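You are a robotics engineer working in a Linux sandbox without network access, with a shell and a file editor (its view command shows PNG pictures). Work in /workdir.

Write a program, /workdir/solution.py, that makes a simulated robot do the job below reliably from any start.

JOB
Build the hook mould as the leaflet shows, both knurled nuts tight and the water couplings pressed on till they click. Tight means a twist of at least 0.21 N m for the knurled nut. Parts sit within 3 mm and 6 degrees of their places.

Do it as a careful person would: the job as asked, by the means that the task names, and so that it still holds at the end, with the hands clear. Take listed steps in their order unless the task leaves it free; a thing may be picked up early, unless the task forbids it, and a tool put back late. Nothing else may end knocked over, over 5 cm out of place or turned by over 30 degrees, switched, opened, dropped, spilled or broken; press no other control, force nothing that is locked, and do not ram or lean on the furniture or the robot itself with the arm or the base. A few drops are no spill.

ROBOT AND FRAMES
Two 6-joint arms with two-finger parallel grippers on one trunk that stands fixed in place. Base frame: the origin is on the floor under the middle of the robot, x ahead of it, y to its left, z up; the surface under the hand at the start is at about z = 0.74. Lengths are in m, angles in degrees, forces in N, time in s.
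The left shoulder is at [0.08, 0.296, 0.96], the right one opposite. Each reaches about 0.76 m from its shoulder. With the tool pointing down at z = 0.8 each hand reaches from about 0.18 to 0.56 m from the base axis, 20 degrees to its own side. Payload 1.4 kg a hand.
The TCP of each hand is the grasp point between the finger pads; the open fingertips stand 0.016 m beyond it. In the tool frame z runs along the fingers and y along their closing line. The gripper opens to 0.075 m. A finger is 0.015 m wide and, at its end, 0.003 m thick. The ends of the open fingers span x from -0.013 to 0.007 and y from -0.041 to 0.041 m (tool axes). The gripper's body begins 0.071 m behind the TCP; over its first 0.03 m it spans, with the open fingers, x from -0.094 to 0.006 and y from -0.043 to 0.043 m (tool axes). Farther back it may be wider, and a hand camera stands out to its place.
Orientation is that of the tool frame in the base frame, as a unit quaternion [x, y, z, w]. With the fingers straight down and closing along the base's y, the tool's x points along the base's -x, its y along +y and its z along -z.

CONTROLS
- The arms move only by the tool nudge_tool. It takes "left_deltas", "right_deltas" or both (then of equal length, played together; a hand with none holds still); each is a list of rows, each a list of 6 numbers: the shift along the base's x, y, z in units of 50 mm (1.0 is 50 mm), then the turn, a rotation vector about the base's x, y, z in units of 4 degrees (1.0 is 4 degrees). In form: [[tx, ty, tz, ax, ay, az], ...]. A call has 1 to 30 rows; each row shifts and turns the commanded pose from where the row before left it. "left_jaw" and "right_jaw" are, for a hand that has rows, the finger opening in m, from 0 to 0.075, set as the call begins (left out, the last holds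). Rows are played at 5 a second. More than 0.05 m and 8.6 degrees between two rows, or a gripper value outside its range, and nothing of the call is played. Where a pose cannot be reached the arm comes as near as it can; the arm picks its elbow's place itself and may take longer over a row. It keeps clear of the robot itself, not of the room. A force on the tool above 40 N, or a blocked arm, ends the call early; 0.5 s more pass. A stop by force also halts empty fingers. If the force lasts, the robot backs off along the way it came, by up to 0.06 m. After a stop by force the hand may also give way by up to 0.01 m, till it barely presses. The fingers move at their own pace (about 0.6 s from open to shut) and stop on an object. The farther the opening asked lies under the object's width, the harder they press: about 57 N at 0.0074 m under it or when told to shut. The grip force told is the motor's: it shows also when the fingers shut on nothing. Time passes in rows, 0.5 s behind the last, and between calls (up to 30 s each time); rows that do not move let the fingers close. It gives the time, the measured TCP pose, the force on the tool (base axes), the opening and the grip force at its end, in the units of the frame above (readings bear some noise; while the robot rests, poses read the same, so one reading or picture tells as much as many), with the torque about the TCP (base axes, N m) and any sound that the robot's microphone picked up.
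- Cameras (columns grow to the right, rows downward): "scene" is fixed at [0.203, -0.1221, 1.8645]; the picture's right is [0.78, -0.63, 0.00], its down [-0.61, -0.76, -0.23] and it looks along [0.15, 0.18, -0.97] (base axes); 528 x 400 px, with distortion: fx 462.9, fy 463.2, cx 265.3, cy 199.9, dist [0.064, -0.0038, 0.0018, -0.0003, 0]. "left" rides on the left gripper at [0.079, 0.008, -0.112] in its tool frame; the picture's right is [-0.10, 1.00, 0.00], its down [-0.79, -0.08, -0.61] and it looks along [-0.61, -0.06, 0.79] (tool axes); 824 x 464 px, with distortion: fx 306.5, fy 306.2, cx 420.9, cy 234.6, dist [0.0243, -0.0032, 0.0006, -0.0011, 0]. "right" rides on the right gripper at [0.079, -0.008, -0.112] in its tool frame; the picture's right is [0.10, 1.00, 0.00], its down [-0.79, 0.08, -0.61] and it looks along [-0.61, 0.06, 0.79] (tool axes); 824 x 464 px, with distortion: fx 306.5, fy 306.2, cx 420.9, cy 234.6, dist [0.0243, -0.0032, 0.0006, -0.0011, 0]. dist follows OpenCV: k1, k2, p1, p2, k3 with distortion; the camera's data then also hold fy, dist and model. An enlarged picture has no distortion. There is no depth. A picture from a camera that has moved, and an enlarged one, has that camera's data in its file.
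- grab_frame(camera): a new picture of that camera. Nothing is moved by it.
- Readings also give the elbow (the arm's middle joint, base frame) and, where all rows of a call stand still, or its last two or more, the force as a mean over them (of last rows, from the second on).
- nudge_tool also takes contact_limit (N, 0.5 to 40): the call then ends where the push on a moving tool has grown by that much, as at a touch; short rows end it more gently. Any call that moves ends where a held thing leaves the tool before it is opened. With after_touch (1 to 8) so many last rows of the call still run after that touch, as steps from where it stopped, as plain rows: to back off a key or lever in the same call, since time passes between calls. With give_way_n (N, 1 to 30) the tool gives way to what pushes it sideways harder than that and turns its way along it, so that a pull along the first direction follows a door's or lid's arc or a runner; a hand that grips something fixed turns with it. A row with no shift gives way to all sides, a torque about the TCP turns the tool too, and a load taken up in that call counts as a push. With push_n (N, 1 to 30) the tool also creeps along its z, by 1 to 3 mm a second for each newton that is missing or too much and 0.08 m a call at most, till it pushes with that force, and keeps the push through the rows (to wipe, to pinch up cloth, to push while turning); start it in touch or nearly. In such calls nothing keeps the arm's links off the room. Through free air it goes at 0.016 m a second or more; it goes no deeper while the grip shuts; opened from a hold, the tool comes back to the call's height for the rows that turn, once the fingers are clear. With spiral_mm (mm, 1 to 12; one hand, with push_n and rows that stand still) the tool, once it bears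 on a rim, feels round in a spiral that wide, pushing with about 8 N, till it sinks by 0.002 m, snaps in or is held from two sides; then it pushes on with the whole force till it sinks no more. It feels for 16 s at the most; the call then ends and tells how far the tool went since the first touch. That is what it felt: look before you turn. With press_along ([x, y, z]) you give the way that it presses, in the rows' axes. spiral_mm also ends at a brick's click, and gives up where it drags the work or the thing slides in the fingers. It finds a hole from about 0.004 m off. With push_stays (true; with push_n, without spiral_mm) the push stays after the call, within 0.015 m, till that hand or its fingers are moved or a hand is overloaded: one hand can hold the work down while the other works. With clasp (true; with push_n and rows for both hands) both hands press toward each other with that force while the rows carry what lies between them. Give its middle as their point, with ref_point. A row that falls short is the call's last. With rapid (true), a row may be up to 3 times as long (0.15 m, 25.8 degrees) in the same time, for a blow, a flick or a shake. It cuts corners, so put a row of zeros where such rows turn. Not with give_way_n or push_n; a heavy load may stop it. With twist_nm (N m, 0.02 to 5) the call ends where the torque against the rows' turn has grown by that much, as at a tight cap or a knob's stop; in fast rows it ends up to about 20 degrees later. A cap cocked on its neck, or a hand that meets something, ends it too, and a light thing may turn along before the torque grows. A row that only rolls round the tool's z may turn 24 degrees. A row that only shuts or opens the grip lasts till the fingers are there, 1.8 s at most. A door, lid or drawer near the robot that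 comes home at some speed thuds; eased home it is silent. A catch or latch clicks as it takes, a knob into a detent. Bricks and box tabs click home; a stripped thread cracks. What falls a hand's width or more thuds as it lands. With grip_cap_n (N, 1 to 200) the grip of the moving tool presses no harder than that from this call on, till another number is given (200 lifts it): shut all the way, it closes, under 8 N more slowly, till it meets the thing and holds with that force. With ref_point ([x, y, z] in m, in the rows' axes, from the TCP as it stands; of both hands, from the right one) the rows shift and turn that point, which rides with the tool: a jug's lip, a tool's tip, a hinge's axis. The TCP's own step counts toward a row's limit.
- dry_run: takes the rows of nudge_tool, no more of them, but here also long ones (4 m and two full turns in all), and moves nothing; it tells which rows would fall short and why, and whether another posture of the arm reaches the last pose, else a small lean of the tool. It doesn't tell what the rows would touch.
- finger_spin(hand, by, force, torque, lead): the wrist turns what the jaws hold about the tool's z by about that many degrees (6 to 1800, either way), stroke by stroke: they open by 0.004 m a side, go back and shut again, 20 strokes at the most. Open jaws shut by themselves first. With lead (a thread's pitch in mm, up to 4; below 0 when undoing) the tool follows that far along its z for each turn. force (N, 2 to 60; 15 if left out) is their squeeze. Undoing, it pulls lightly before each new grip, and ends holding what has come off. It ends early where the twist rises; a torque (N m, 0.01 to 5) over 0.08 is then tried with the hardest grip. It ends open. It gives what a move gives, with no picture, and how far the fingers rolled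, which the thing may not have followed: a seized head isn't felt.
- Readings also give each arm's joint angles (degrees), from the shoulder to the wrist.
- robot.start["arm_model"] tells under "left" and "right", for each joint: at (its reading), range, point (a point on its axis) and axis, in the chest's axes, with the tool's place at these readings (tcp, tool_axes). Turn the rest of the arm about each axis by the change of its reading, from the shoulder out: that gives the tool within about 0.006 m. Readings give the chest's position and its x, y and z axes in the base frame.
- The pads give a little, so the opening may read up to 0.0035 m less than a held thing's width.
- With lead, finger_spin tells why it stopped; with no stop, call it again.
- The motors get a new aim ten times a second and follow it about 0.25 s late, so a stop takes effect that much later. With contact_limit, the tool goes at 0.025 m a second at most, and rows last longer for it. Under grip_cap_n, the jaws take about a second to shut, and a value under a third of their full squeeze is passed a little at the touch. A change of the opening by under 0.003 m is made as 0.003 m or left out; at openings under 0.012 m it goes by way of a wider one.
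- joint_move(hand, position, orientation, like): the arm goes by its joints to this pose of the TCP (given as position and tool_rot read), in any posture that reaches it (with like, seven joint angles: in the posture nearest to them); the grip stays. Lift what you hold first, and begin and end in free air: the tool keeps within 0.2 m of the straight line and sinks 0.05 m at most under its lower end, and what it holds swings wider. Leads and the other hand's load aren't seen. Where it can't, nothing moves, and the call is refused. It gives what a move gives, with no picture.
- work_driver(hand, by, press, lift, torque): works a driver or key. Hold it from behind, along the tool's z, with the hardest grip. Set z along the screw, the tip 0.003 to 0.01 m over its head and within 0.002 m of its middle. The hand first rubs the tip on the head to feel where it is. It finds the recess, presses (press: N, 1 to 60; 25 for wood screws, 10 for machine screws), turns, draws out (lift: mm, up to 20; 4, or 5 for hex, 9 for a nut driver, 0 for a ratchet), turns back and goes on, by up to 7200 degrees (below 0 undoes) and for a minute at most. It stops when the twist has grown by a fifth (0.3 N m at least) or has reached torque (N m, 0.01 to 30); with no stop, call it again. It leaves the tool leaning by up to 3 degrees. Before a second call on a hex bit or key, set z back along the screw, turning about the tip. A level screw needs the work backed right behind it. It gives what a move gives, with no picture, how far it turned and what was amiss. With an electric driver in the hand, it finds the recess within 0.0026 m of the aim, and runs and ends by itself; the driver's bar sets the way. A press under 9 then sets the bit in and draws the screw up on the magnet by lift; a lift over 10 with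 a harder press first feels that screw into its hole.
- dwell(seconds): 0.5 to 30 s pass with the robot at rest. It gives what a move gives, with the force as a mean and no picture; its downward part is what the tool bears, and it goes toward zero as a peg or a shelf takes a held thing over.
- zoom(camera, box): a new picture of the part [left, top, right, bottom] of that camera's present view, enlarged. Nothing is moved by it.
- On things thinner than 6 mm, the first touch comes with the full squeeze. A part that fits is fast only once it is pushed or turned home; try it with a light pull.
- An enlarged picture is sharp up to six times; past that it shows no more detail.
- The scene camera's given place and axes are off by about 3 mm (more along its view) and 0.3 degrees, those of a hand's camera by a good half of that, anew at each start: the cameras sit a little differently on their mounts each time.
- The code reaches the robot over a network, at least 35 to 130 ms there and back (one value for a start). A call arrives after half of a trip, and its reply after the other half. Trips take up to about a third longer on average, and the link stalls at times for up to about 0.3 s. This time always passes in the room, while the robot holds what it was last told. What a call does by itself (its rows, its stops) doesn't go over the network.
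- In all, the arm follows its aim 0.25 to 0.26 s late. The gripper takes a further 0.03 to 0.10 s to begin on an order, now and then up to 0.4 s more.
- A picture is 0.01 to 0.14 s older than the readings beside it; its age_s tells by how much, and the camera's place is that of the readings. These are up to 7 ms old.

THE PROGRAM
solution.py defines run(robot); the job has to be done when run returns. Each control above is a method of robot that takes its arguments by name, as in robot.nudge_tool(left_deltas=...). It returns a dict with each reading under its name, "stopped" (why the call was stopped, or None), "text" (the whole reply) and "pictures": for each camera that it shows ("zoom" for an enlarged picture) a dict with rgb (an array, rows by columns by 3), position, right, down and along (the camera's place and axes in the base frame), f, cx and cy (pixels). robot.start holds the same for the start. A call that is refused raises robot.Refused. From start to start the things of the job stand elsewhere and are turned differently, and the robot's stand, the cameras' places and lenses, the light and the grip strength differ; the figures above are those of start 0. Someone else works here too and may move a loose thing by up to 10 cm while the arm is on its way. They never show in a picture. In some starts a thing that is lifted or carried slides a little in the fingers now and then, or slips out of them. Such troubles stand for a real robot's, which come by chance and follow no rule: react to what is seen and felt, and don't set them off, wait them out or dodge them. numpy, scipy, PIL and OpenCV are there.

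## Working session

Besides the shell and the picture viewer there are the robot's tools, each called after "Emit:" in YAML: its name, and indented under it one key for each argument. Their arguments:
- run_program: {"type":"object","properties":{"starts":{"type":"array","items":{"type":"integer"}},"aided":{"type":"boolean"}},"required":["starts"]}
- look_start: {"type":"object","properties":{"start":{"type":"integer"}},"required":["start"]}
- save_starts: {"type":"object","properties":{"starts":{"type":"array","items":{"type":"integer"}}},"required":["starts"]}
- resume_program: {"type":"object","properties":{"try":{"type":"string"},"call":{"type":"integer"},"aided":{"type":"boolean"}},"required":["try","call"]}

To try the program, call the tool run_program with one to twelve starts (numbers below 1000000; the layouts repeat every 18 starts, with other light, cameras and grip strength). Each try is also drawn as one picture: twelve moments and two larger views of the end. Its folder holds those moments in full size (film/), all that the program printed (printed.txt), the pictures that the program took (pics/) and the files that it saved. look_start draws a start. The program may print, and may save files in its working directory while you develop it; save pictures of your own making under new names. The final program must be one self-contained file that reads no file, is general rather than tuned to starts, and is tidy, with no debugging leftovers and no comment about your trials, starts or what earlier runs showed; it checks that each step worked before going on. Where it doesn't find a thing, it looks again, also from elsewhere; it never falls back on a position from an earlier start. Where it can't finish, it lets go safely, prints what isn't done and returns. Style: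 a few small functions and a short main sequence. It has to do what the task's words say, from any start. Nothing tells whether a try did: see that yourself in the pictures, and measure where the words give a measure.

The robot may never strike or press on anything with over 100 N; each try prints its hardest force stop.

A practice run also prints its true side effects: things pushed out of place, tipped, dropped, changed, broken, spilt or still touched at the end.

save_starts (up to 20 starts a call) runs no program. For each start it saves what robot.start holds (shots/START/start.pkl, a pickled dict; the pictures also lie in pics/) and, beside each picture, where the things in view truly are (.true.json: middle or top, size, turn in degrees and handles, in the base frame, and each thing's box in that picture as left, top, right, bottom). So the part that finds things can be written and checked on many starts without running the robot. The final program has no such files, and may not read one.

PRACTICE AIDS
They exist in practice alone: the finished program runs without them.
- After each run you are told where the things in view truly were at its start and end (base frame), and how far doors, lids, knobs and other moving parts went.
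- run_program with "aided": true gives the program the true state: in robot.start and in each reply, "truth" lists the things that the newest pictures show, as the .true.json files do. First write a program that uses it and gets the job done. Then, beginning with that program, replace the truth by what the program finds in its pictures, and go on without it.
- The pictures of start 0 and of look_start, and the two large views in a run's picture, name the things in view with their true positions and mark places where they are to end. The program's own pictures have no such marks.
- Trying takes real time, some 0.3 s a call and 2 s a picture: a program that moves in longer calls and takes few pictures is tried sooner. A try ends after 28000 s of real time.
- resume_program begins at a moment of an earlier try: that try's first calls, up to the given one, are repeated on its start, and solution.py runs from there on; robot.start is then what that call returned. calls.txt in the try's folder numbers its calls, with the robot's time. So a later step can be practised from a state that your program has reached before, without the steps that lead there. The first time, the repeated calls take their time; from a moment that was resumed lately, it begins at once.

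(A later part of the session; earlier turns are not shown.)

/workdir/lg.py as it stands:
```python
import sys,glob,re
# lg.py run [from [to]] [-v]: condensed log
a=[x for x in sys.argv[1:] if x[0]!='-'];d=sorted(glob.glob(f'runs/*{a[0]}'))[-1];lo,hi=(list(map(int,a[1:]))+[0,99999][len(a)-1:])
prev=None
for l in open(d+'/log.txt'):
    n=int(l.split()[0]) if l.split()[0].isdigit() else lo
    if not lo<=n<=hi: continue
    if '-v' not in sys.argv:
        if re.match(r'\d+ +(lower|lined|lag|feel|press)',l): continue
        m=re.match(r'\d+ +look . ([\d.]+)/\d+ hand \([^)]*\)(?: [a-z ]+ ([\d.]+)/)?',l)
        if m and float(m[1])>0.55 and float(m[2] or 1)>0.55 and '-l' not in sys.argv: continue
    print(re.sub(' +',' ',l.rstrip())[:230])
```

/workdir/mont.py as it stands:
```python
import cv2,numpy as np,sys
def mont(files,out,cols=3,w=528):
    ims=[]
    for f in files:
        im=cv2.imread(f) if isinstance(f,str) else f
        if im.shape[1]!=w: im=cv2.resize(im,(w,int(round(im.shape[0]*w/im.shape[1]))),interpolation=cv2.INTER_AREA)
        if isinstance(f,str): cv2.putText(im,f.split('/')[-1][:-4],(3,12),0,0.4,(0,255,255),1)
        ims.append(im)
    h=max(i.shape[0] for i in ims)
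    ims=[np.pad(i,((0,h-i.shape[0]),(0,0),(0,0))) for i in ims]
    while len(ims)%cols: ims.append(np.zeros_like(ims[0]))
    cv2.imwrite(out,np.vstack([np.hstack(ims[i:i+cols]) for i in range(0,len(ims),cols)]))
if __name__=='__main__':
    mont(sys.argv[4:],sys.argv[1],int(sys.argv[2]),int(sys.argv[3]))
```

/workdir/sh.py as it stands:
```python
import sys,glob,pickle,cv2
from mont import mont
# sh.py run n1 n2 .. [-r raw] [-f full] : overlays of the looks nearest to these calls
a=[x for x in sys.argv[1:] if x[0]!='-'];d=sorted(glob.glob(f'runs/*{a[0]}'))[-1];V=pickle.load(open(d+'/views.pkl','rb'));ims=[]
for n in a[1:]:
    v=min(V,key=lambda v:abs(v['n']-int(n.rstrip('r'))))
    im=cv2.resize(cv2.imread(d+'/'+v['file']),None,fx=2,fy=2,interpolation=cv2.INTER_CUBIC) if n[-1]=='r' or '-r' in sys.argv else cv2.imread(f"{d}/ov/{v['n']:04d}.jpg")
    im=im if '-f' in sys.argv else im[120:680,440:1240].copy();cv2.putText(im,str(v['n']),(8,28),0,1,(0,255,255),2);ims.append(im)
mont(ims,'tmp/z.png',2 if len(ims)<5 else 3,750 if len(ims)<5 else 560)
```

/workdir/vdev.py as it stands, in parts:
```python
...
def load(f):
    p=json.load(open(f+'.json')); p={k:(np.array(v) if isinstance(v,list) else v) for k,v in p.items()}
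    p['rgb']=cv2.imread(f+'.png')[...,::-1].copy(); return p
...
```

```bash
cd /workdir && python - <<'E'
import pickle,numpy as np
np.set_printoptions(precision=1,suppress=True,linewidth=200)
for f in pickle.load(open('/workdir/runs/038_start20/ft.pkl','rb')):
    if 726<=f[0]<=750 or 905<=f[0]<=960: print(f[0],f[1][0],f[3],f[2]-f[3],np.array(f[4]))
E
python lg.py 038_start20 895 1200 -l | grep -E "look|astray|PRINT" | cut -c1-150 | head -24; python sh.py 038_start20 728 741 955 1200 -f
```

```text
726 r [-30.5 -20.4  75.5  84.6  -0.8  -1. ] [ 0.5  0.4 -0.5  0.4  0.8  1. ] [ 0.  -0.3  0.9]
727 l [-33.5  65.5  28.3  85.4 -19.6 -56.1] [-0.8 -1.6  0.7 -7.1  1.8 -1.3] [-6.6  7.1 -1.8]
729 l [-35.1  61.4  37.2  65.2 -16.2 -58.3] [-0.4 -0.8  1.4 -1.3  0.1 -0.6] [-1.4  1.5  0.2]
730 l [-35.   61.   38.   68.5 -17.2 -58.2] [-0.1  0.3  1.4  1.2 -0.5  0.1] [-1.4  0.   0.7]
731 l [-34.9  61.1  37.9  68.8 -17.3 -58. ] [ 0.2  1.2  1.5  3.4 -1.   0.4] [ 3.6 -3.3  2.8]
732 l [-34.9  61.7  36.8  69.7 -17.3 -57.7] [ 0.4  1.6  2.6  4.8 -1.6  0.6] [ 4.8 -4.8  4.4]
733 l [-35.   61.4  37.7  69.1 -17.6 -58. ] [ 0.8  2.3  2.8  6.6 -1.8  1. ] [-1.  -2.3  5.2]
734 l [-34.9  61.2  38.2  68.9 -17.6 -57.9] [ 1.   3.2  2.6  8.8 -2.   1.3] [ 3.1 -7.4  7.2]
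735 l [-34.9  61.3  38.2  69.  -17.6 -57.8] [ 1.3  4.   2.4 10.8 -2.2  1.5] [ 2.7 -5.1  7.4]
736 l [-34.7  61.7  37.6  71.2 -18.1 -57.8] [ 1.1  3.6  3.   8.6 -1.8  1.5] [ 0.9 -3.9  7.3]
737 l [-30.7  60.4  40.1  73.   19.2  64.9] [ 1.   4.5  2.8  6.9 -4.1 -0.4] [ 2.4 -5.1 10.8]
738 l [-30.4  61.   38.9  74.5  20.3  67.5] [ 0.9  3.4  3.6  9.3 -3.4 -1.1] [-0.9 -4.2  7. ]
739 l [-30.4  60.6  39.7  77.   21.8  67.7] [ 0.9  3.8  2.8  6.8 -4.9 -1.3] [ 1.2 -3.2 10.1]
740 l [-34.8  62.3  36.5  69.7 -16.4 -57.4] [ 1.5  3.8  3.9 12.1 -3.7  1.3] [ 1.7 -4.6  8. ]
742 l [-34.7  60.9  39.3  67.9 -16.6 -57.8] [ 2.   4.5  4.5 15.2 -5.1  2. ] [  6.8 -11.3  11.1]
744 l [-34.8  60.7  39.1  66.8 -15.8 -58.1] [ 0.   0.1 -0.2 -0.4  0.  -0.2] [ 1.3 -1.6  1.1]
745 l [-34.8  60.6  39.   66.3 -15.5 -58.2] [-0.   0.1 -0.1  0.1 -0.2 -0. ] [ 1.7 -0.8  0.7]
746 l [-34.7  63.4  28.7  77.3 -16.1 -57.7] [-0.1  0.9 -2.7 -0.6  0.6 -0.5] [-3.9  2.9 -1.7]
747 l [-34.2  63.8  30.1  78.5 -17.9 -57. ] [ 0.  -0.6  0.8 -0.2 -0.1 -0. ] [-0.2 -0.5  0.3]
749 l [-34.3  62.1  38.4  71.  -18.3 -57.2] [-0.  -1.2  1.8 -1.   0.2 -0.1] [ 1.3 -0.8  0.7]
750 l [-34.3  61.8  39.2  70.1 -18.1 -57. ] [-0.  -0.8  1.  -0.1 -0.  -0.3] [ 0.4 -0.2  0.2]
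905 r [14.2 52.5 59.5 65.3 -1.   0.5] [-0.   0.5 -1.6  1.1 -0.3  2.4] [ 2.8 -1.8 -0.6]
906 r [12.5 52.3 59.9 65.2 -1.1 14.1] [ 0.1  0.2 -0.9  0.7 -0.2  3.3] [6.3 0.8 0.8]
907 r [11.1 50.8 62.6 64.  -1.1 28. ] [ 0.1  0.2 -0.9  0.8 -0.3  4. ] [ 0.7 -1.5 -0.3]
908 r [11.1 50.7 62.9 63.7 -1.1 27.8] [ 0.   0.1 -0.3  0.3 -0.   0.1] [-2.4  0.6 -0.3]
909 r [11.1 50.6 63.2 63.5 -1.2 27.8] [ 0.   0.2 -0.6  0.5  0.1  0.1] [ 0.3 -0.2  0.1]
910 r [11.1 49.1 60.6 67.7 -1.3 27.8] [ 0.1  0.4 -2.2  1.7  0.   0.1] [ 1.4 -0.3 -0.1]
911 r [-30.5 -20.4  75.9  84.4  -0.5  -0.6] [ 0.5  0.4 -0.9  0.6  0.5  0.6] [ 0.4 -0.8  1.8]
912 l [-33.9  70.3  25.   89.3 -21.8 -65. ] [-0.9 -2.9  1.  -6.6  2.4 -1. ] [-5.9  6.2 -2.9]
914 l [-33.9  63.9  36.9  81.  -21.4 -64.8] [ -1.8  -2.6  -0.5 -13.6   4.6  -2.2] [-8.  10.8 -4.5]
916 l [-33.8  63.4  38.2  80.6 -22.3 -64.1] [-0.  -0.   0.2  3.4 -0.9  0.4] [-1.6  1.4 -0.5]
917 l [-33.7  63.5  37.5  82.1 -22.2 -64. ] [-0.2 -0.1  0.8  1.9 -0.9  0.3] [-2.2  2.1  1.2]
918 l [-33.6  67.5  26.5  88.9 -21.3 -64.4] [-0.1 -0.8 -0.5 -0.9 -0.9  0.5] [-2.3  3.5 -0.5]
919 l [-35.   68.   24.7  79.1 -17.9 -67.3] [ 0.2 -0.4  1.3  3.7 -1.3  1.3] [ 1.1 -1.   0.9]
921 l [-34.9  62.1  37.1  71.1 -18.3 -66.3] [ 0.2  1.4  0.1  6.5 -2.4  1.7] [ 1.8 -1.5  3.7]
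922 l [-34.9  62.7  36.   72.6 -19.1 -66. ] [ 0.3  2.7 -0.   7.8 -2.6  1.8] [ 2.4 -3.2  4.8]
923 l [-35.   63.8  34.2  74.1 -19.3 -65.8] [ 0.5  2.9  1.7  7.5 -2.5  1.8] [-4.1  2.   6.3]
924 l [-35.   63.4  35.   73.6 -19.4 -65.8] [ 0.7  3.5  2.6  7.7 -2.5  1.7] [ 3.  -3.2  9.1]
925 l [-35.   63.6  34.7  73.9 -19.5 -65.8] [ 0.9  3.8  3.6  7.6 -2.3  1.6] [ 2.2 -4.6 11.5]
926 l [-35.   63.1  35.8  73.2 -19.4 -66. ] [ 1.1  4.6  3.5  8.2 -2.2  1.8] [-1.4 -0.6 11.1]
927 l [-35.   63.3  35.4  73.5 -19.3 -66. ] [ 1.2  5.1  4.   8.5 -2.2  1.9] [ 2.6 -5.  14. ]
928 l [-34.6  63.6  35.   76.5 -19.8 -65.7] [ 0.8  4.8  4.4  5.5 -1.8  1.6] [-1.5  0.1 14.3]
929 l [-33.8  58.6  44.7  66.5 -15.4 -48.9] [ 0.4  5.   5.9  5.4 -3.5  1.8] [ 1.1 -3.4 17.5]
930 l [-33.   56.2  49.5  60.6 -10.3 -32.9] [ 0.   4.1  7.7  4.  -4.6  2.1] [ 1.1 -3.7 16.7]
931 l [-32.1  56.1  49.8  58.8  -4.  -17.3] [-0.4  2.2 11.3  1.2 -5.9  2.5] [ 1.  -1.5 17. ]
932 l [-31.5  56.7  48.7  59.    2.   -1.7] [-0.4  0.7 14.2 -1.1 -6.3  2.5] [ 0.9 -2.7 18. ]
933 l [-30.8  58.9  44.6  62.4   8.2  14.1] [-0.5 -1.3 17.9 -4.  -6.9  2.4] [ 1.4 -1.8 17.7]
934 l [-30.3  62.9  36.9  69.2  13.4  29.8] [-0.4 -4.1 23.3 -7.9 -6.8  2.5] [-3.  -0.7 15.5]
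935 l [-30.2  72.8  19.4  83.5  17.3  45.9] [  0.  -11.6  36.  -16.6  -6.    2.5] [ 0.1 -1.8 15.1]
936 l [-30.3  72.9  17.   84.1  17.9  49.1] [0. 0. 0. 0. 0. 0.] [-1.  -0.9 17.3]
938 l [-31.8  65.2  32.2  77.8  15.8  69.8] [ 1.1  2.5  5.4  5.2 -1.5 -0.3] [-1.  -2.2 12.3]
939 l [-31.5  65.2  32.   77.2  16.6  70.1] [ 0.8  2.5  5.5  5.7 -2.3 -0.6] [ 1.4 -4.2 13.1]
940 l [-37.5  64.8  47.3  78.4 -12.4 -60.1] [ 3.8  4.3 -7.4  4.  -9.1 -3.9] [-11.5  -4.8   6.3]
942 l [-29.7  63.4  41.7  71.8 -24.2 -68. ] [ -1.1   5.  -13.2   6.   -4.4  -1.9] [-2.9  3.4 -0.5]
943 l [-32.8  62.5  41.4  71.1 -26.  -67.5] [ -3.    6.5 -15.4   8.7   2.1  -0.4] [5.8 1.1 0.5]
944 l [-33.   63.2  40.4  72.  -25.8 -66.7] [ -4.6   7.5 -14.4  10.5   8.4   0.3] [ 0.  11.2  0.9]
945 l [-33.1  63.6  39.7  72.6 -25.4 -66.3] [ -6.2   8.  -13.7  11.7  14.3   0.6] [ 8.  12.2  4. ]
946 l [-33.2  64.1  38.5  73.5 -24.7 -66.3] [ -7.7   8.  -12.5  12.   19.6   0.8] [14.2 11.   6.9]
948 l [-33.1  64.7  37.3  74.1 -27.3 -67. ] [-0.3 -0.2  0.5 -0.6 -1.9 -0.1] [ 0.4 -0.1  0.6]
949 l [-32.8  64.5  37.4  75.2 -26.7 -66.5] [-0.6  0.   0.4 -1.7 -2.4 -0.6] [1.2 0.6 1.4]
950 l [-32.6  67.   25.5  85.3 -22.7 -66. ] [-0.2 -0.1  0.5 -0.8 -4.1 -0.6] [ 1.  -0.9  1. ]
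951 l [-34.7  65.6  27.8  81.1 -19.  -66.1] [ 0.1  1.2 -1.8  1.  -0.4  0.1] [ 1.8 -0.8  0.2]
953 l [-34.7  64.8  34.6  74.5 -19.1 -65.9] [ 0.1  0.5 -0.5  0.4 -0.8  0. ] [ 4.  -3.2  0. ]
954 l [-34.6  64.9  35.3  74.1 -19.  -65.9] [ 0.   0.4 -1.2  0.7 -0.9  0. ] [-0.6  0.2 -0.4]
955 l [-34.5  60.2  45.1  64.6 -17.5 -49.6] [ 0.2 -1.   0.9 -0.7 -0.1  0.4] [ 2.  -1.6 -0.4]
956 l [-34.2  57.   51.5  57.6 -13.5 -33.1] [ 0.3 -1.1  1.  -1.  -0.1  0.3] [ 3.8 -3.1  0. ]
957 l [-33.7  55.1  55.3  53.   -8.6 -17.1] [ 0.3 -1.2  1.2 -1.1 -0.1  0.4] [ 0.5 -1.4 -0.2]
958 l [-33.3  53.8  57.8  50.3  -3.3  -1.6] [ 0.5 -0.8  0.4 -0.5  0.2  0.5] [ 2.8 -2.9  0.4]
959 l [-32.9  54.   57.   51.1   2.1  13.9] [ 0.7 -0.8  0.8 -0.9  0.5  0.6] [-4.5  3.5 -1. ]
960 l [-32.2  54.8  54.5  54.    7.4  29.9] [ 0.5 -0.4  0.9 -0.7  0.5  0.4] [-5.5  2.6  0.3]
895 look r 0.69/650 hand (1.1 0.2 -0.2 0.0 0.1 0.2) nut 0.00/0 true(-0.7 -0.2 0.1 0.0 0.0)
913 astray 0.54 0.56 (-1.0 1.0 1.3 0.1 -0.1 0.4)
913 look l 0.59/411 hand (-0.8 0.9 1.1 -0.2 -0.1 0.0) nut 0.62/52 true(-1.0 -0.1 0.3 0.0 -1.3) coupling:0.34
915 PRINT stopped in row 3 (left hand): the arm was blocked (hand on something outside); the commanded pose is now the measured one
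920 look l 0.64/368 hand (0.0 -1.2 0.0 0.2 0.0 -0.2) nut 0.67/61 true(-0.8 -0.5 0.4 0.0 -1.7)
941 astray 0.51 0.58 (4.7 -3.3 -1.4 0.6 -0.3 0.2)
941 look l 0.56/448 hand (2.1 -0.3 -0.6 0.2 0.1 0.3) nut 0.00/0 true(-0.6 -0.4 0.4 0.0 0.0) spacer:0.24 insert:0.13
947 PRINT stopped in row 2 (left hand): the arm was blocked (hand on something outside); the commanded pose is now the measured one
952 astray 0.16 0.22 (12.1 8.5 -2.5 -0.3 -0.4 1.6)
952 look l 0.18/376 hand (-0.4 -0.1 -0.3 0.0 -0.0 -0.1) nut 0.12/63 true(1.8 -0.4 1.0 0.0 0.0) base:0.09 spacer:0.13 ejector plate:0.10 pocket plate:0
967 astray 0.15 0.21 (11.0 7.7 10.0 -1.2 0.9 1.7)
967 look l 0.17/408 hand (0.1 -0.1 0.7 -0.0 0.0 -0.1) nut 0.14/67 true(1.8 -0.4 1.0 0.0 0.0) base:0.08 spacer:0.17 ejector plate:0.15 pocket plate:0.2
982 astray 0.15 0.20 (13.0 9.1 8.2 -1.9 1.9 -0.4)
982 look l 0.20/397 hand (0.1 0.4 -0.6 -0.1 -0.0 -0.0) nut 0.12/67 true(1.8 -0.4 1.6 0.0 0.0) base:0.08 spacer:0.16 ejector plate:0.20 pocket plate:0.
996 astray 0.15 0.23 (15.7 11.1 5.4 -0.7 1.0 1.4)
996 look l 0.18/395 hand (-0.0 0.1 -0.4 -0.0 -0.1 0.0) nut 0.14/66 true(1.8 -0.4 2.0 0.0 0.0) base:0.11 spacer:0.14 ejector plate:0.22 pocket plate:0.
1010 astray 0.15 0.21 (11.5 7.6 10.9 -0.5 -0.4 1.2)
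1010 look l 0.19/399 hand (0.7 -0.2 0.2 0.0 0.1 0.0) nut 0.18/68 true(1.8 -0.4 2.0 0.0 0.0) base:0.12 spacer:0.14 ejector plate:0.20 pocket plate:0.26
1024 astray 0.16 0.20 (9.8 6.4 -5.1 -1.0 -0.7 1.8)
1024 look l 0.18/409 hand (0.3 -0.3 -0.1 0.0 -0.0 -0.0) nut 0.16/67 true(1.8 -0.4 2.0 0.0 0.0) base:0.11 spacer:0.17 ejector plate:0.20 pocket plate:0
1038 astray 0.16 0.21 (6.4 9.7 11.1 -1.5 -0.6 0.6)
1038 look l 0.21/405 hand (-1.9 4.5 4.3 -0.9 0.1 0.1) nut 0.18/67 true(1.8 -0.4 2.0 0.0 0.0) base:0.08 spacer:0.17 ejector plate:0.33 pocket plate:0.3
1052 astray 0.18 0.22 (6.9 4.0 2.9 -0.5 0.7 2.1)
1052 look l 0.21/440 hand (4.3 4.3 4.1 -1.2 0.3 0.7) nut 0.19/65 true(1.8 -0.4 2.0 0.0 0.0) base:0.11 spacer:0.17 ejector plate:0.39 pocket plate:0.22
```

View /workdir/tmp/z.png

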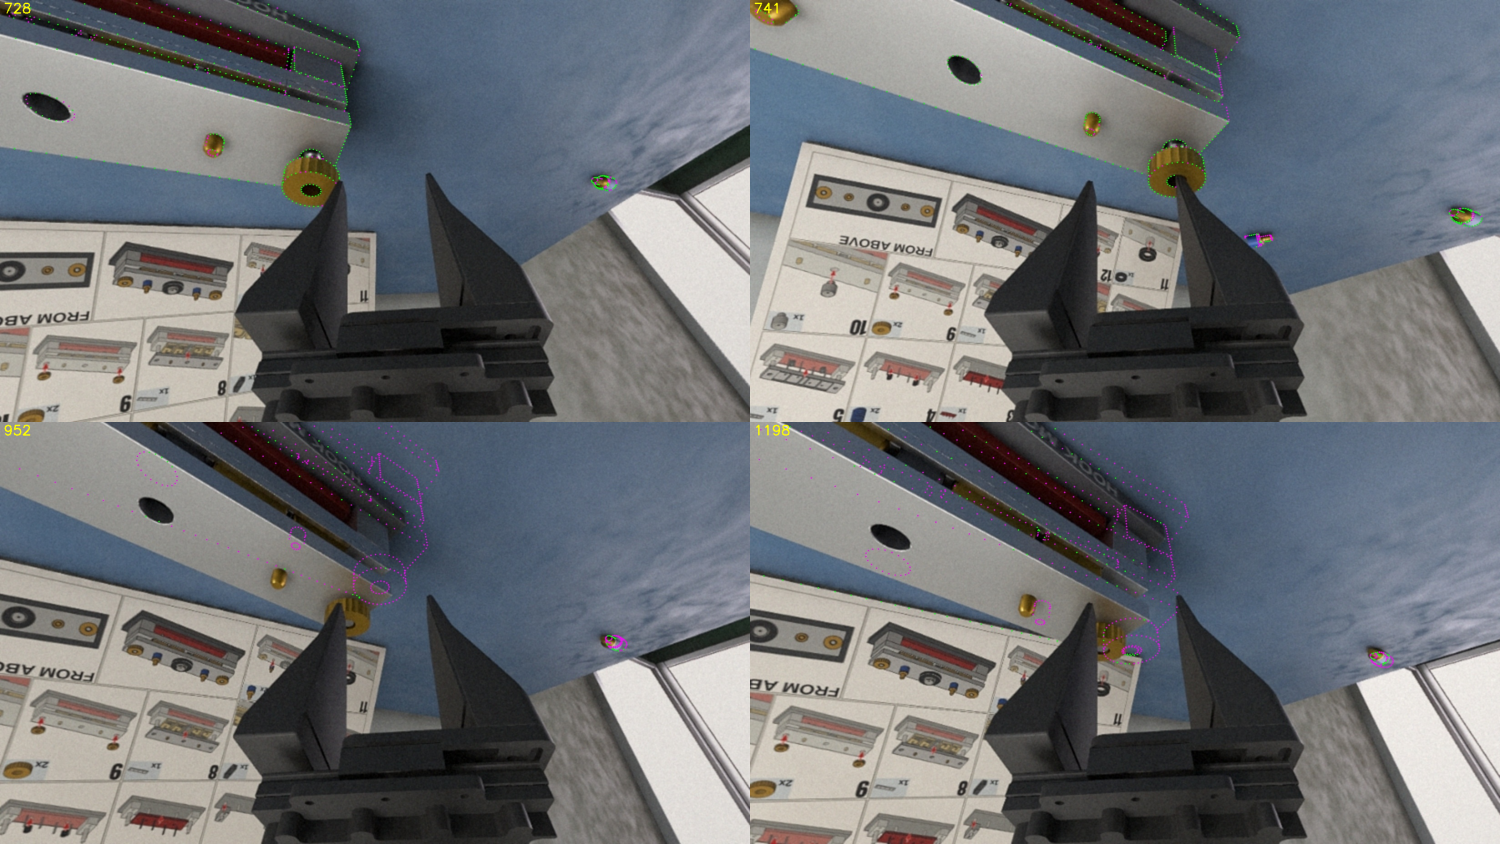

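```bash
cd /workdir; wc -l src/*.py; cat src/a_geometry.py src/b_parts.py
```

```text
  173 src/a_geometry.py
   85 src/b_parts.py
  201 src/c_arm.py
  209 src/d_fit.py
  137 src/e_find.py
  175 src/f_world.py
  217 src/g_plan.py
  410 src/h_work.py
 1607 total
import functools

import cv2
import numpy as np
from scipy.spatial import ConvexHull
from scipy.spatial.transform import Rotation

cv2.setNumThreads(1)

# ---------------------------------------------------------------- geometry

TABLE = 740.0
BARE, GREY, BRASS, RED, BLUE, UNSEEN = range(6)
RANDOM = np.random.default_rng(0)


def turn(axis, degrees):
    """Rotation matrix about a coordinate axis (0, 1, 2)."""
    c, s = np.cos(np.radians(degrees)), np.sin(np.radians(degrees))
    i, j = (axis + 1) % 3, (axis + 2) % 3
    R = np.zeros(c.shape + (3, 3))
    R[..., axis, axis], R[..., i, i], R[..., i, j], R[..., j, i], R[..., j, j] = 1, c, -s, s, c
    return R


def pose(p=(0, 0, 0), R=np.eye(3)):
    T = np.zeros(R.shape[:-2] + (4, 4))
    T[..., :3, :3], T[..., :3, 3], T[..., 3, 3] = R, p, 1
    return T


def flat(x, y, z, yaw=0.0):
    return pose((x, y, z), turn(2, yaw))


def inv(T):
    return pose(-T[:3, :3].T @ T[:3, 3], T[:3, :3].T)


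def apply(T, points):
    """Points moved by one pose, or by each of many."""
    return np.asarray(points, float) @ T[..., :3, :3].swapaxes(-1, -2) + (T[:, None, :3, 3] if T.ndim > 2 else T[:3, 3])


def from_twist(v):
    """Pose from a shift and a rotation vector in degrees."""
    return pose(v[:3], cv2.Rodrigues(np.radians(np.asarray(v[3:], float)))[0])


def to_twist(T):
    return np.r_[T[:3, 3], Rotation.from_matrix(T[:3, :3]).as_rotvec(degrees=True)]


def raised(T, height):
    return pose((0, 0, height)) @ T


def heading(T):
    return np.degrees(np.arctan2(T[1, 0], T[0, 0]))


def lean(T):
    return np.degrees(np.arccos(np.clip(T[2, 2], -1, 1)))


def norm(v):
    return np.sqrt(np.einsum("...i,...i", v, v))


def from_twists(twists):
    return pose(twists[:, :3], Rotation.from_rotvec(twists[:, 3:], degrees=True).as_matrix())


def some(count, limit):
    """Indices of at most `limit` items, evenly spread."""
    return np.linspace(0, count - 1, min(count, limit)).astype(int)


class Shape:
    """Convex solids (for hiding and collisions) and the edges that a camera can see."""

    FACES = 18

    def __init__(self, tint=GREY):
        self.tint, self.corners, self.rods, self.planes = tint, [], [], np.zeros((0, self.FACES, 4))
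        self.points, self.steps, self.skin = np.zeros((3, 0, 3))
        self.tints = np.zeros(0, int)

    def solid(self, corners, tint=None):
        hull = ConvexHull(corners)
        self.planes = np.r_[self.planes, [np.resize(np.unique(hull.equations.round(5), axis=0), (self.FACES, 4))]]
        weights = RANDOM.dirichlet((0.6, 0.6, 0.6), int(hull.area / 8 / len(hull.simplices)) + 5)
        skin = np.vstack([hull.points, *(weights @ hull.points[hull.simplices])])
        skin = skin[np.unique(np.floor(skin / max(3, hull.area ** 0.5 / 30)), axis=0, return_index=True)[1]]
        self.skin, self.tints = np.r_[self.skin, skin], np.r_[self.tints, [tint or self.tint] * len(skin)]
        self.corners.append(hull.points)
        self.centres = np.array([(c.min(0) + c.max(0)) / 2 for c in self.corners])
        self.radii = np.array([norm(c - m).max() for c, m in zip(self.corners, self.centres)])
        self.low, self.high = np.vstack(self.corners).min(0), np.vstack(self.corners).max(0)
        return self

    def line(self, *path):
        for a, b in zip(np.array(path[:-1], float), np.array(path[1:], float)):
            n = int(np.ceil(norm(b - a) / (2.5 if norm(b - a) < 60 else 5)))
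            self.points = np.r_[self.points, a + (np.arange(n)[:, None] + 0.5) / n * (b - a)]
            self.steps = np.r_[self.steps, np.tile((b - a) / n, (n, 1))]
        return self

    def outline(self, corners, z):
        return self.line(*[(x, y, z) for x, y in corners + corners[:1]])

    def circle(self, x, y, r, z):
        a = np.linspace(0, 2 * np.pi, int(8 + 2 * r), endpoint=False)
        self.points = np.r_[self.points, np.c_[x + r * np.cos(a), y + r * np.sin(a), 0 * a + z]]
        self.steps = np.r_[self.steps, np.c_[-np.sin(a), np.cos(a), 0 * a] * r * a[1]]
        return self

    def block(self, x0, x1, y0, y1, z0, z1):
        return self.solid([(x, y, z) for x in (x0, x1) for y in (y0, y1) for z in (z0, z1)])

    def frame(self, length, width, z0, z1):
        corners = rectangle(0, length, width)
        for x, y in corners:
            self.line((x, y, z0), (x, y, z1))
        return self.outline(corners, z0).outline(corners, z1)

    def box(self, length, width, height, bevel=0.0):
        x, y = length / 2 - bevel, width / 2 - bevel
        return self.block(-x, x, -y, y, bevel, height - bevel).frame(2 * x, 2 * y, bevel, height - bevel)

    def rod(self, x, y, r, z0, z1, rims=(), tint=None):
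        a = np.arange(16) * np.pi / 8
        self.solid([(x + r * c, y + r * s, z) for c, s in zip(np.cos(a), np.sin(a)) for z in (z0, z1)], tint)
        self.rods += [(x, y, r, z) for z in np.arange(z0 + 1.25, z1, 2.5)]
        for z in rims:
            self.circle(x, y, r, z)
        return self

    def edges(self, eye):
        """Edge points and their steps along the edge, with the outlines of rods as seen from eye."""
        if not self.rods:
            return self.points, self.steps
        x, y, r, z = np.array(self.rods * 2).T
        side = np.repeat([1, -1], len(self.rods))
        away = np.maximum(np.hypot(eye[0] - x, eye[1] - y), r)
        a = np.arctan2(eye[1] - y, eye[0] - x) + side * np.arccos(r / away)
        outline = np.c_[x + r * np.cos(a), y + r * np.sin(a), z]
        return np.r_[self.points, outline], np.r_[self.steps, np.tile((0, 0, 2.5), (len(z), 1))]


def rectangle(x, length, width):
    return [(x + i * length / 2, j * width / 2) for i, j in ((-1, -1), (1, -1), (1, 1), (-1, 1))]


class Body:
    """Something with a pose that pictures can improve."""

    def __init__(self, kind, T, stance=np.eye(4), shape=None):
        self.kind, self.pose, self.stance, self.shape = kind, T, stance, shape or SHAPES[kind]
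        self.sigma, self.share = 3.0, None

    def footing(self):
        """The level frame on the table under a body that rests in its stance."""
        T = self.pose @ inv(self.stance)
        return flat(*T[:2, 3], TABLE, heading(T))

    def drop(self, eye):
        """Shift the body along the line of sight till it rests on the table."""
        ray, height = self.pose[:3, 3] - eye, (self.pose @ inv(self.stance))[2, 3] - TABLE
        self.pose = pose(-ray * height * ray[2] / (ray[2] ** 2 + 0.05 * ray @ ray)) @ self.pose
        self.pose = self.footing() @ self.stance


# ---------------------------------------------------------------- the parts (origin: middle of the underside)

POST, GUIDE, NIPPLE = 106, 49, 58
POCKETS = (-69, -29, 29, 69)
PINS = ((-63, 8.5), (-23, 8.5), (23, -8.5), (63, -8.5))
HOOK = [(-13.3, 16.9), (-3.4, 20.7), (6, 17), (7.7, 6.7), (2.5, 3.6), (0.4, 6.4), (3.5, 8.6), (2.4, 13.9), (-3.5, 16.3),
        (-9.8, 13.8), (-9.9, -3.9), (13, -9.5), (14.9, -12.5), (14.6, -16.5), (12, -19.3), (-12.5, -21.3), (-15.3, -19.2)]


def make_shapes():
    base, ejector, cover = Shape().box(262, 80, 16), Shape(RED).box(176, 50, 10), Shape().box(242, 56, 12)
    pocket = Shape().block(-121, 121, -28, 28, 0, 10).frame(242, 56, 0, 16)
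    spacer = Shape().box(30, 56, 30).circle(0, 0, 6.6, 30)
    runner = Shape().box(14, 48, 16, 0.45)
    for k in (-1, 1):
        base.rod(k * POST, 0, 6, 16, 83, [16]).rod(k * POST, 0, 5.2, 83, 96.5).circle(k * POST, 0, 4, 98)
        base.rod(k * GUIDE, 0, 4, 16, 40, [16]).circle(k * GUIDE, 0, 2.2, 44).rod(k * POST, k * 19, 2.5, 16, 22)
        spacer.circle(0, k * 19, 3.1, 30)
        ejector.circle(k * GUIDE, 0, 4.5, 10)
        pocket.block(-121, 121, k * 24.5, k * 28, 10, 16).circle(k * POST, 0, 6.6, 16)
        for x0, x1 in ((7.5, 10.5), (47.5, 50.5), (87.5, 121)):
            pocket.block(k * x0, k * x1, -28, 28, 10, 16)
        runner.line((-7, 2 * k, 16), (7, 2 * k, 16))
        cover.circle(k * POST, 0, 6.6, 12).rod(k * NIPPLE, 0, 3.6, 12, 20, [12], BRASS).circle(k * NIPPLE, 0, 2, 22)
    for x, y in PINS:
        ejector.rod(x, y, 2, 10, 53, tint=UNSEEN)
        pocket.circle(x, y, 2.6, 10)
    for x in (0, *POCKETS):
        pocket.outline(rectangle(x, 37 if x else 15, 49), 16).outline(rectangle(x, 37 if x else 15, 49), 10)
    insert = Shape(BRASS).box(36, 48, 16, 0.35).circle(-6.1, -8.4, 2.55, 16).outline(HOOK, 16.1)
    return {
        "base": base, "pocket plate": pocket, "cover plate": cover.circle(0, 0, 6.6, 12), "ejector plate": ejector,
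        "spacer": spacer, "insert": insert.outline([(-9.3, -12.5), (9.4, -13.1), (9.4, -15.6), (-9.3, -15.3)], 16.1),
        "wooden block": Shape(BRASS).box(40, 40, 20).circle(0, 0, 7, 20),
        "ring": Shape().rod(0, 0, 23, 0, 10, [0, 10]).circle(0, 0, 11.7, 10),
        "runner bar": runner,
        "coupling": Shape(BLUE).rod(0, 0, 9, 0, 16.2, [0, 16.2]).circle(0, 0, 4.2, 0)
        .rod(0, 0, 8.5, 16.2, 18.2, [18.2], BRASS).rod(0, 0, 4.1, 18.2, 33.7, tint=BRASS).circle(0, 0, 3.6, 33.7),
        "nut": Shape(BRASS).rod(0, 0, 14.9, 3.5, 14, [3.5, 14]).rod(0, 0, 10, 0, 3.5).circle(0, 0, 5.2, 14),
        "bush": Shape().rod(0, 0, 11, 11.5, 28, [11.5, 28]).rod(0, 0, 5.8, 0, 11.5).circle(0, 0, 9.3, 29.7),
        "spring": Shape(BLUE).rod(0, 0, 7.8, 1.2, 18.8, [1.2, 18.8]).circle(0, 0, 5.5, 18.8),
    }


@functools.lru_cache(maxsize=None)
def hand_shape(gap):
    """The gripper with its camera and wrist, in the tool frame."""
    hand = Shape().block(-94, 8, -45, 45, -105, -70).block(-85, 5, -38, 38, -210, -105).block(5, 94, -22, 22, -140, -116)
    sections = ((16, -5, 3), (-9, -31, 7.5), (-54, -90, 26))
    for k in (-1, 1):
        for piece in (sections[:2], sections[1:]):
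            hand.solid([(x, k * (gap / 2 + y), z) for z, back, width in piece for x in (back, 7) for y in (0, width)])
        hand.block(-94, 8, k * gap / 2, k * (gap / 2 + 28), -75, -54)
    return hand


def finger_outline(gap):
    """The fingers' outlines as their own camera sees them."""
    fingers = Shape().block(0, 1, 0, 1, -201, -200)
    for k in (-1, 1):
        for path in (((7.5, 2.15, 12.1), (7.5, 6.55, -12.9), (7.5, 18.6, -41.9)), ((7.5, -0.2, 13.2), (7.5, 1.8, 13.2)),
                     ((-10.8, 0, 10.1), (-25.4, 0, -10.9), (-38.6, 0, -31.9))):
            fingers.line(*[(x, k * (gap / 2 + y), z) for x, y, z in path])
    return fingers


SHAPES = make_shapes()
COUNTS = dict.fromkeys(SHAPES, 1) | {"spacer": 2, "spring": 2, "insert": 4, "nut": 2, "coupling": 2}
TURNS = dict.fromkeys(SHAPES, 180) | dict.fromkeys(("ring", "nut", "bush", "spring", "coupling"), 0) | {"insert": 360}
WAISTS = {"spacer": 15, "insert": 8, "runner bar": 8, "spring": 9.5, "nut": 8.7, "bush": 19.7, "ring": 5, "coupling": 11}
UPRIGHT = np.eye(4)


def stances(kind):
    """The ways in which a thing can rest on the table; the usual one comes first."""
    if kind not in WAISTS:
        return [UPRIGHT]
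    rolls = {"spacer": [(0, 90), (1, 90)], "spring": [(1, 90)], "coupling": [(1, 90)], "ring": [(1, 90)],
             "runner bar": [(1, 90), (1, 180), (0, 90)], "insert": [(1, 180), (1, 90), (1, -90), (0, 90), (0, -90)]}
    turned = [pose(R=turn(*roll)) @ pose((0, 0, -WAISTS[kind])) for roll in rolls.get(kind, [(1, 90), (1, 180)])]
    turned = [raised(T, -apply(T, np.vstack(SHAPES[kind].corners))[:, 2].min()) for T in turned]
    return turned + [UPRIGHT] if kind == "coupling" else [UPRIGHT] + turned


STANCES = {kind: stances(kind) for kind in SHAPES}
```

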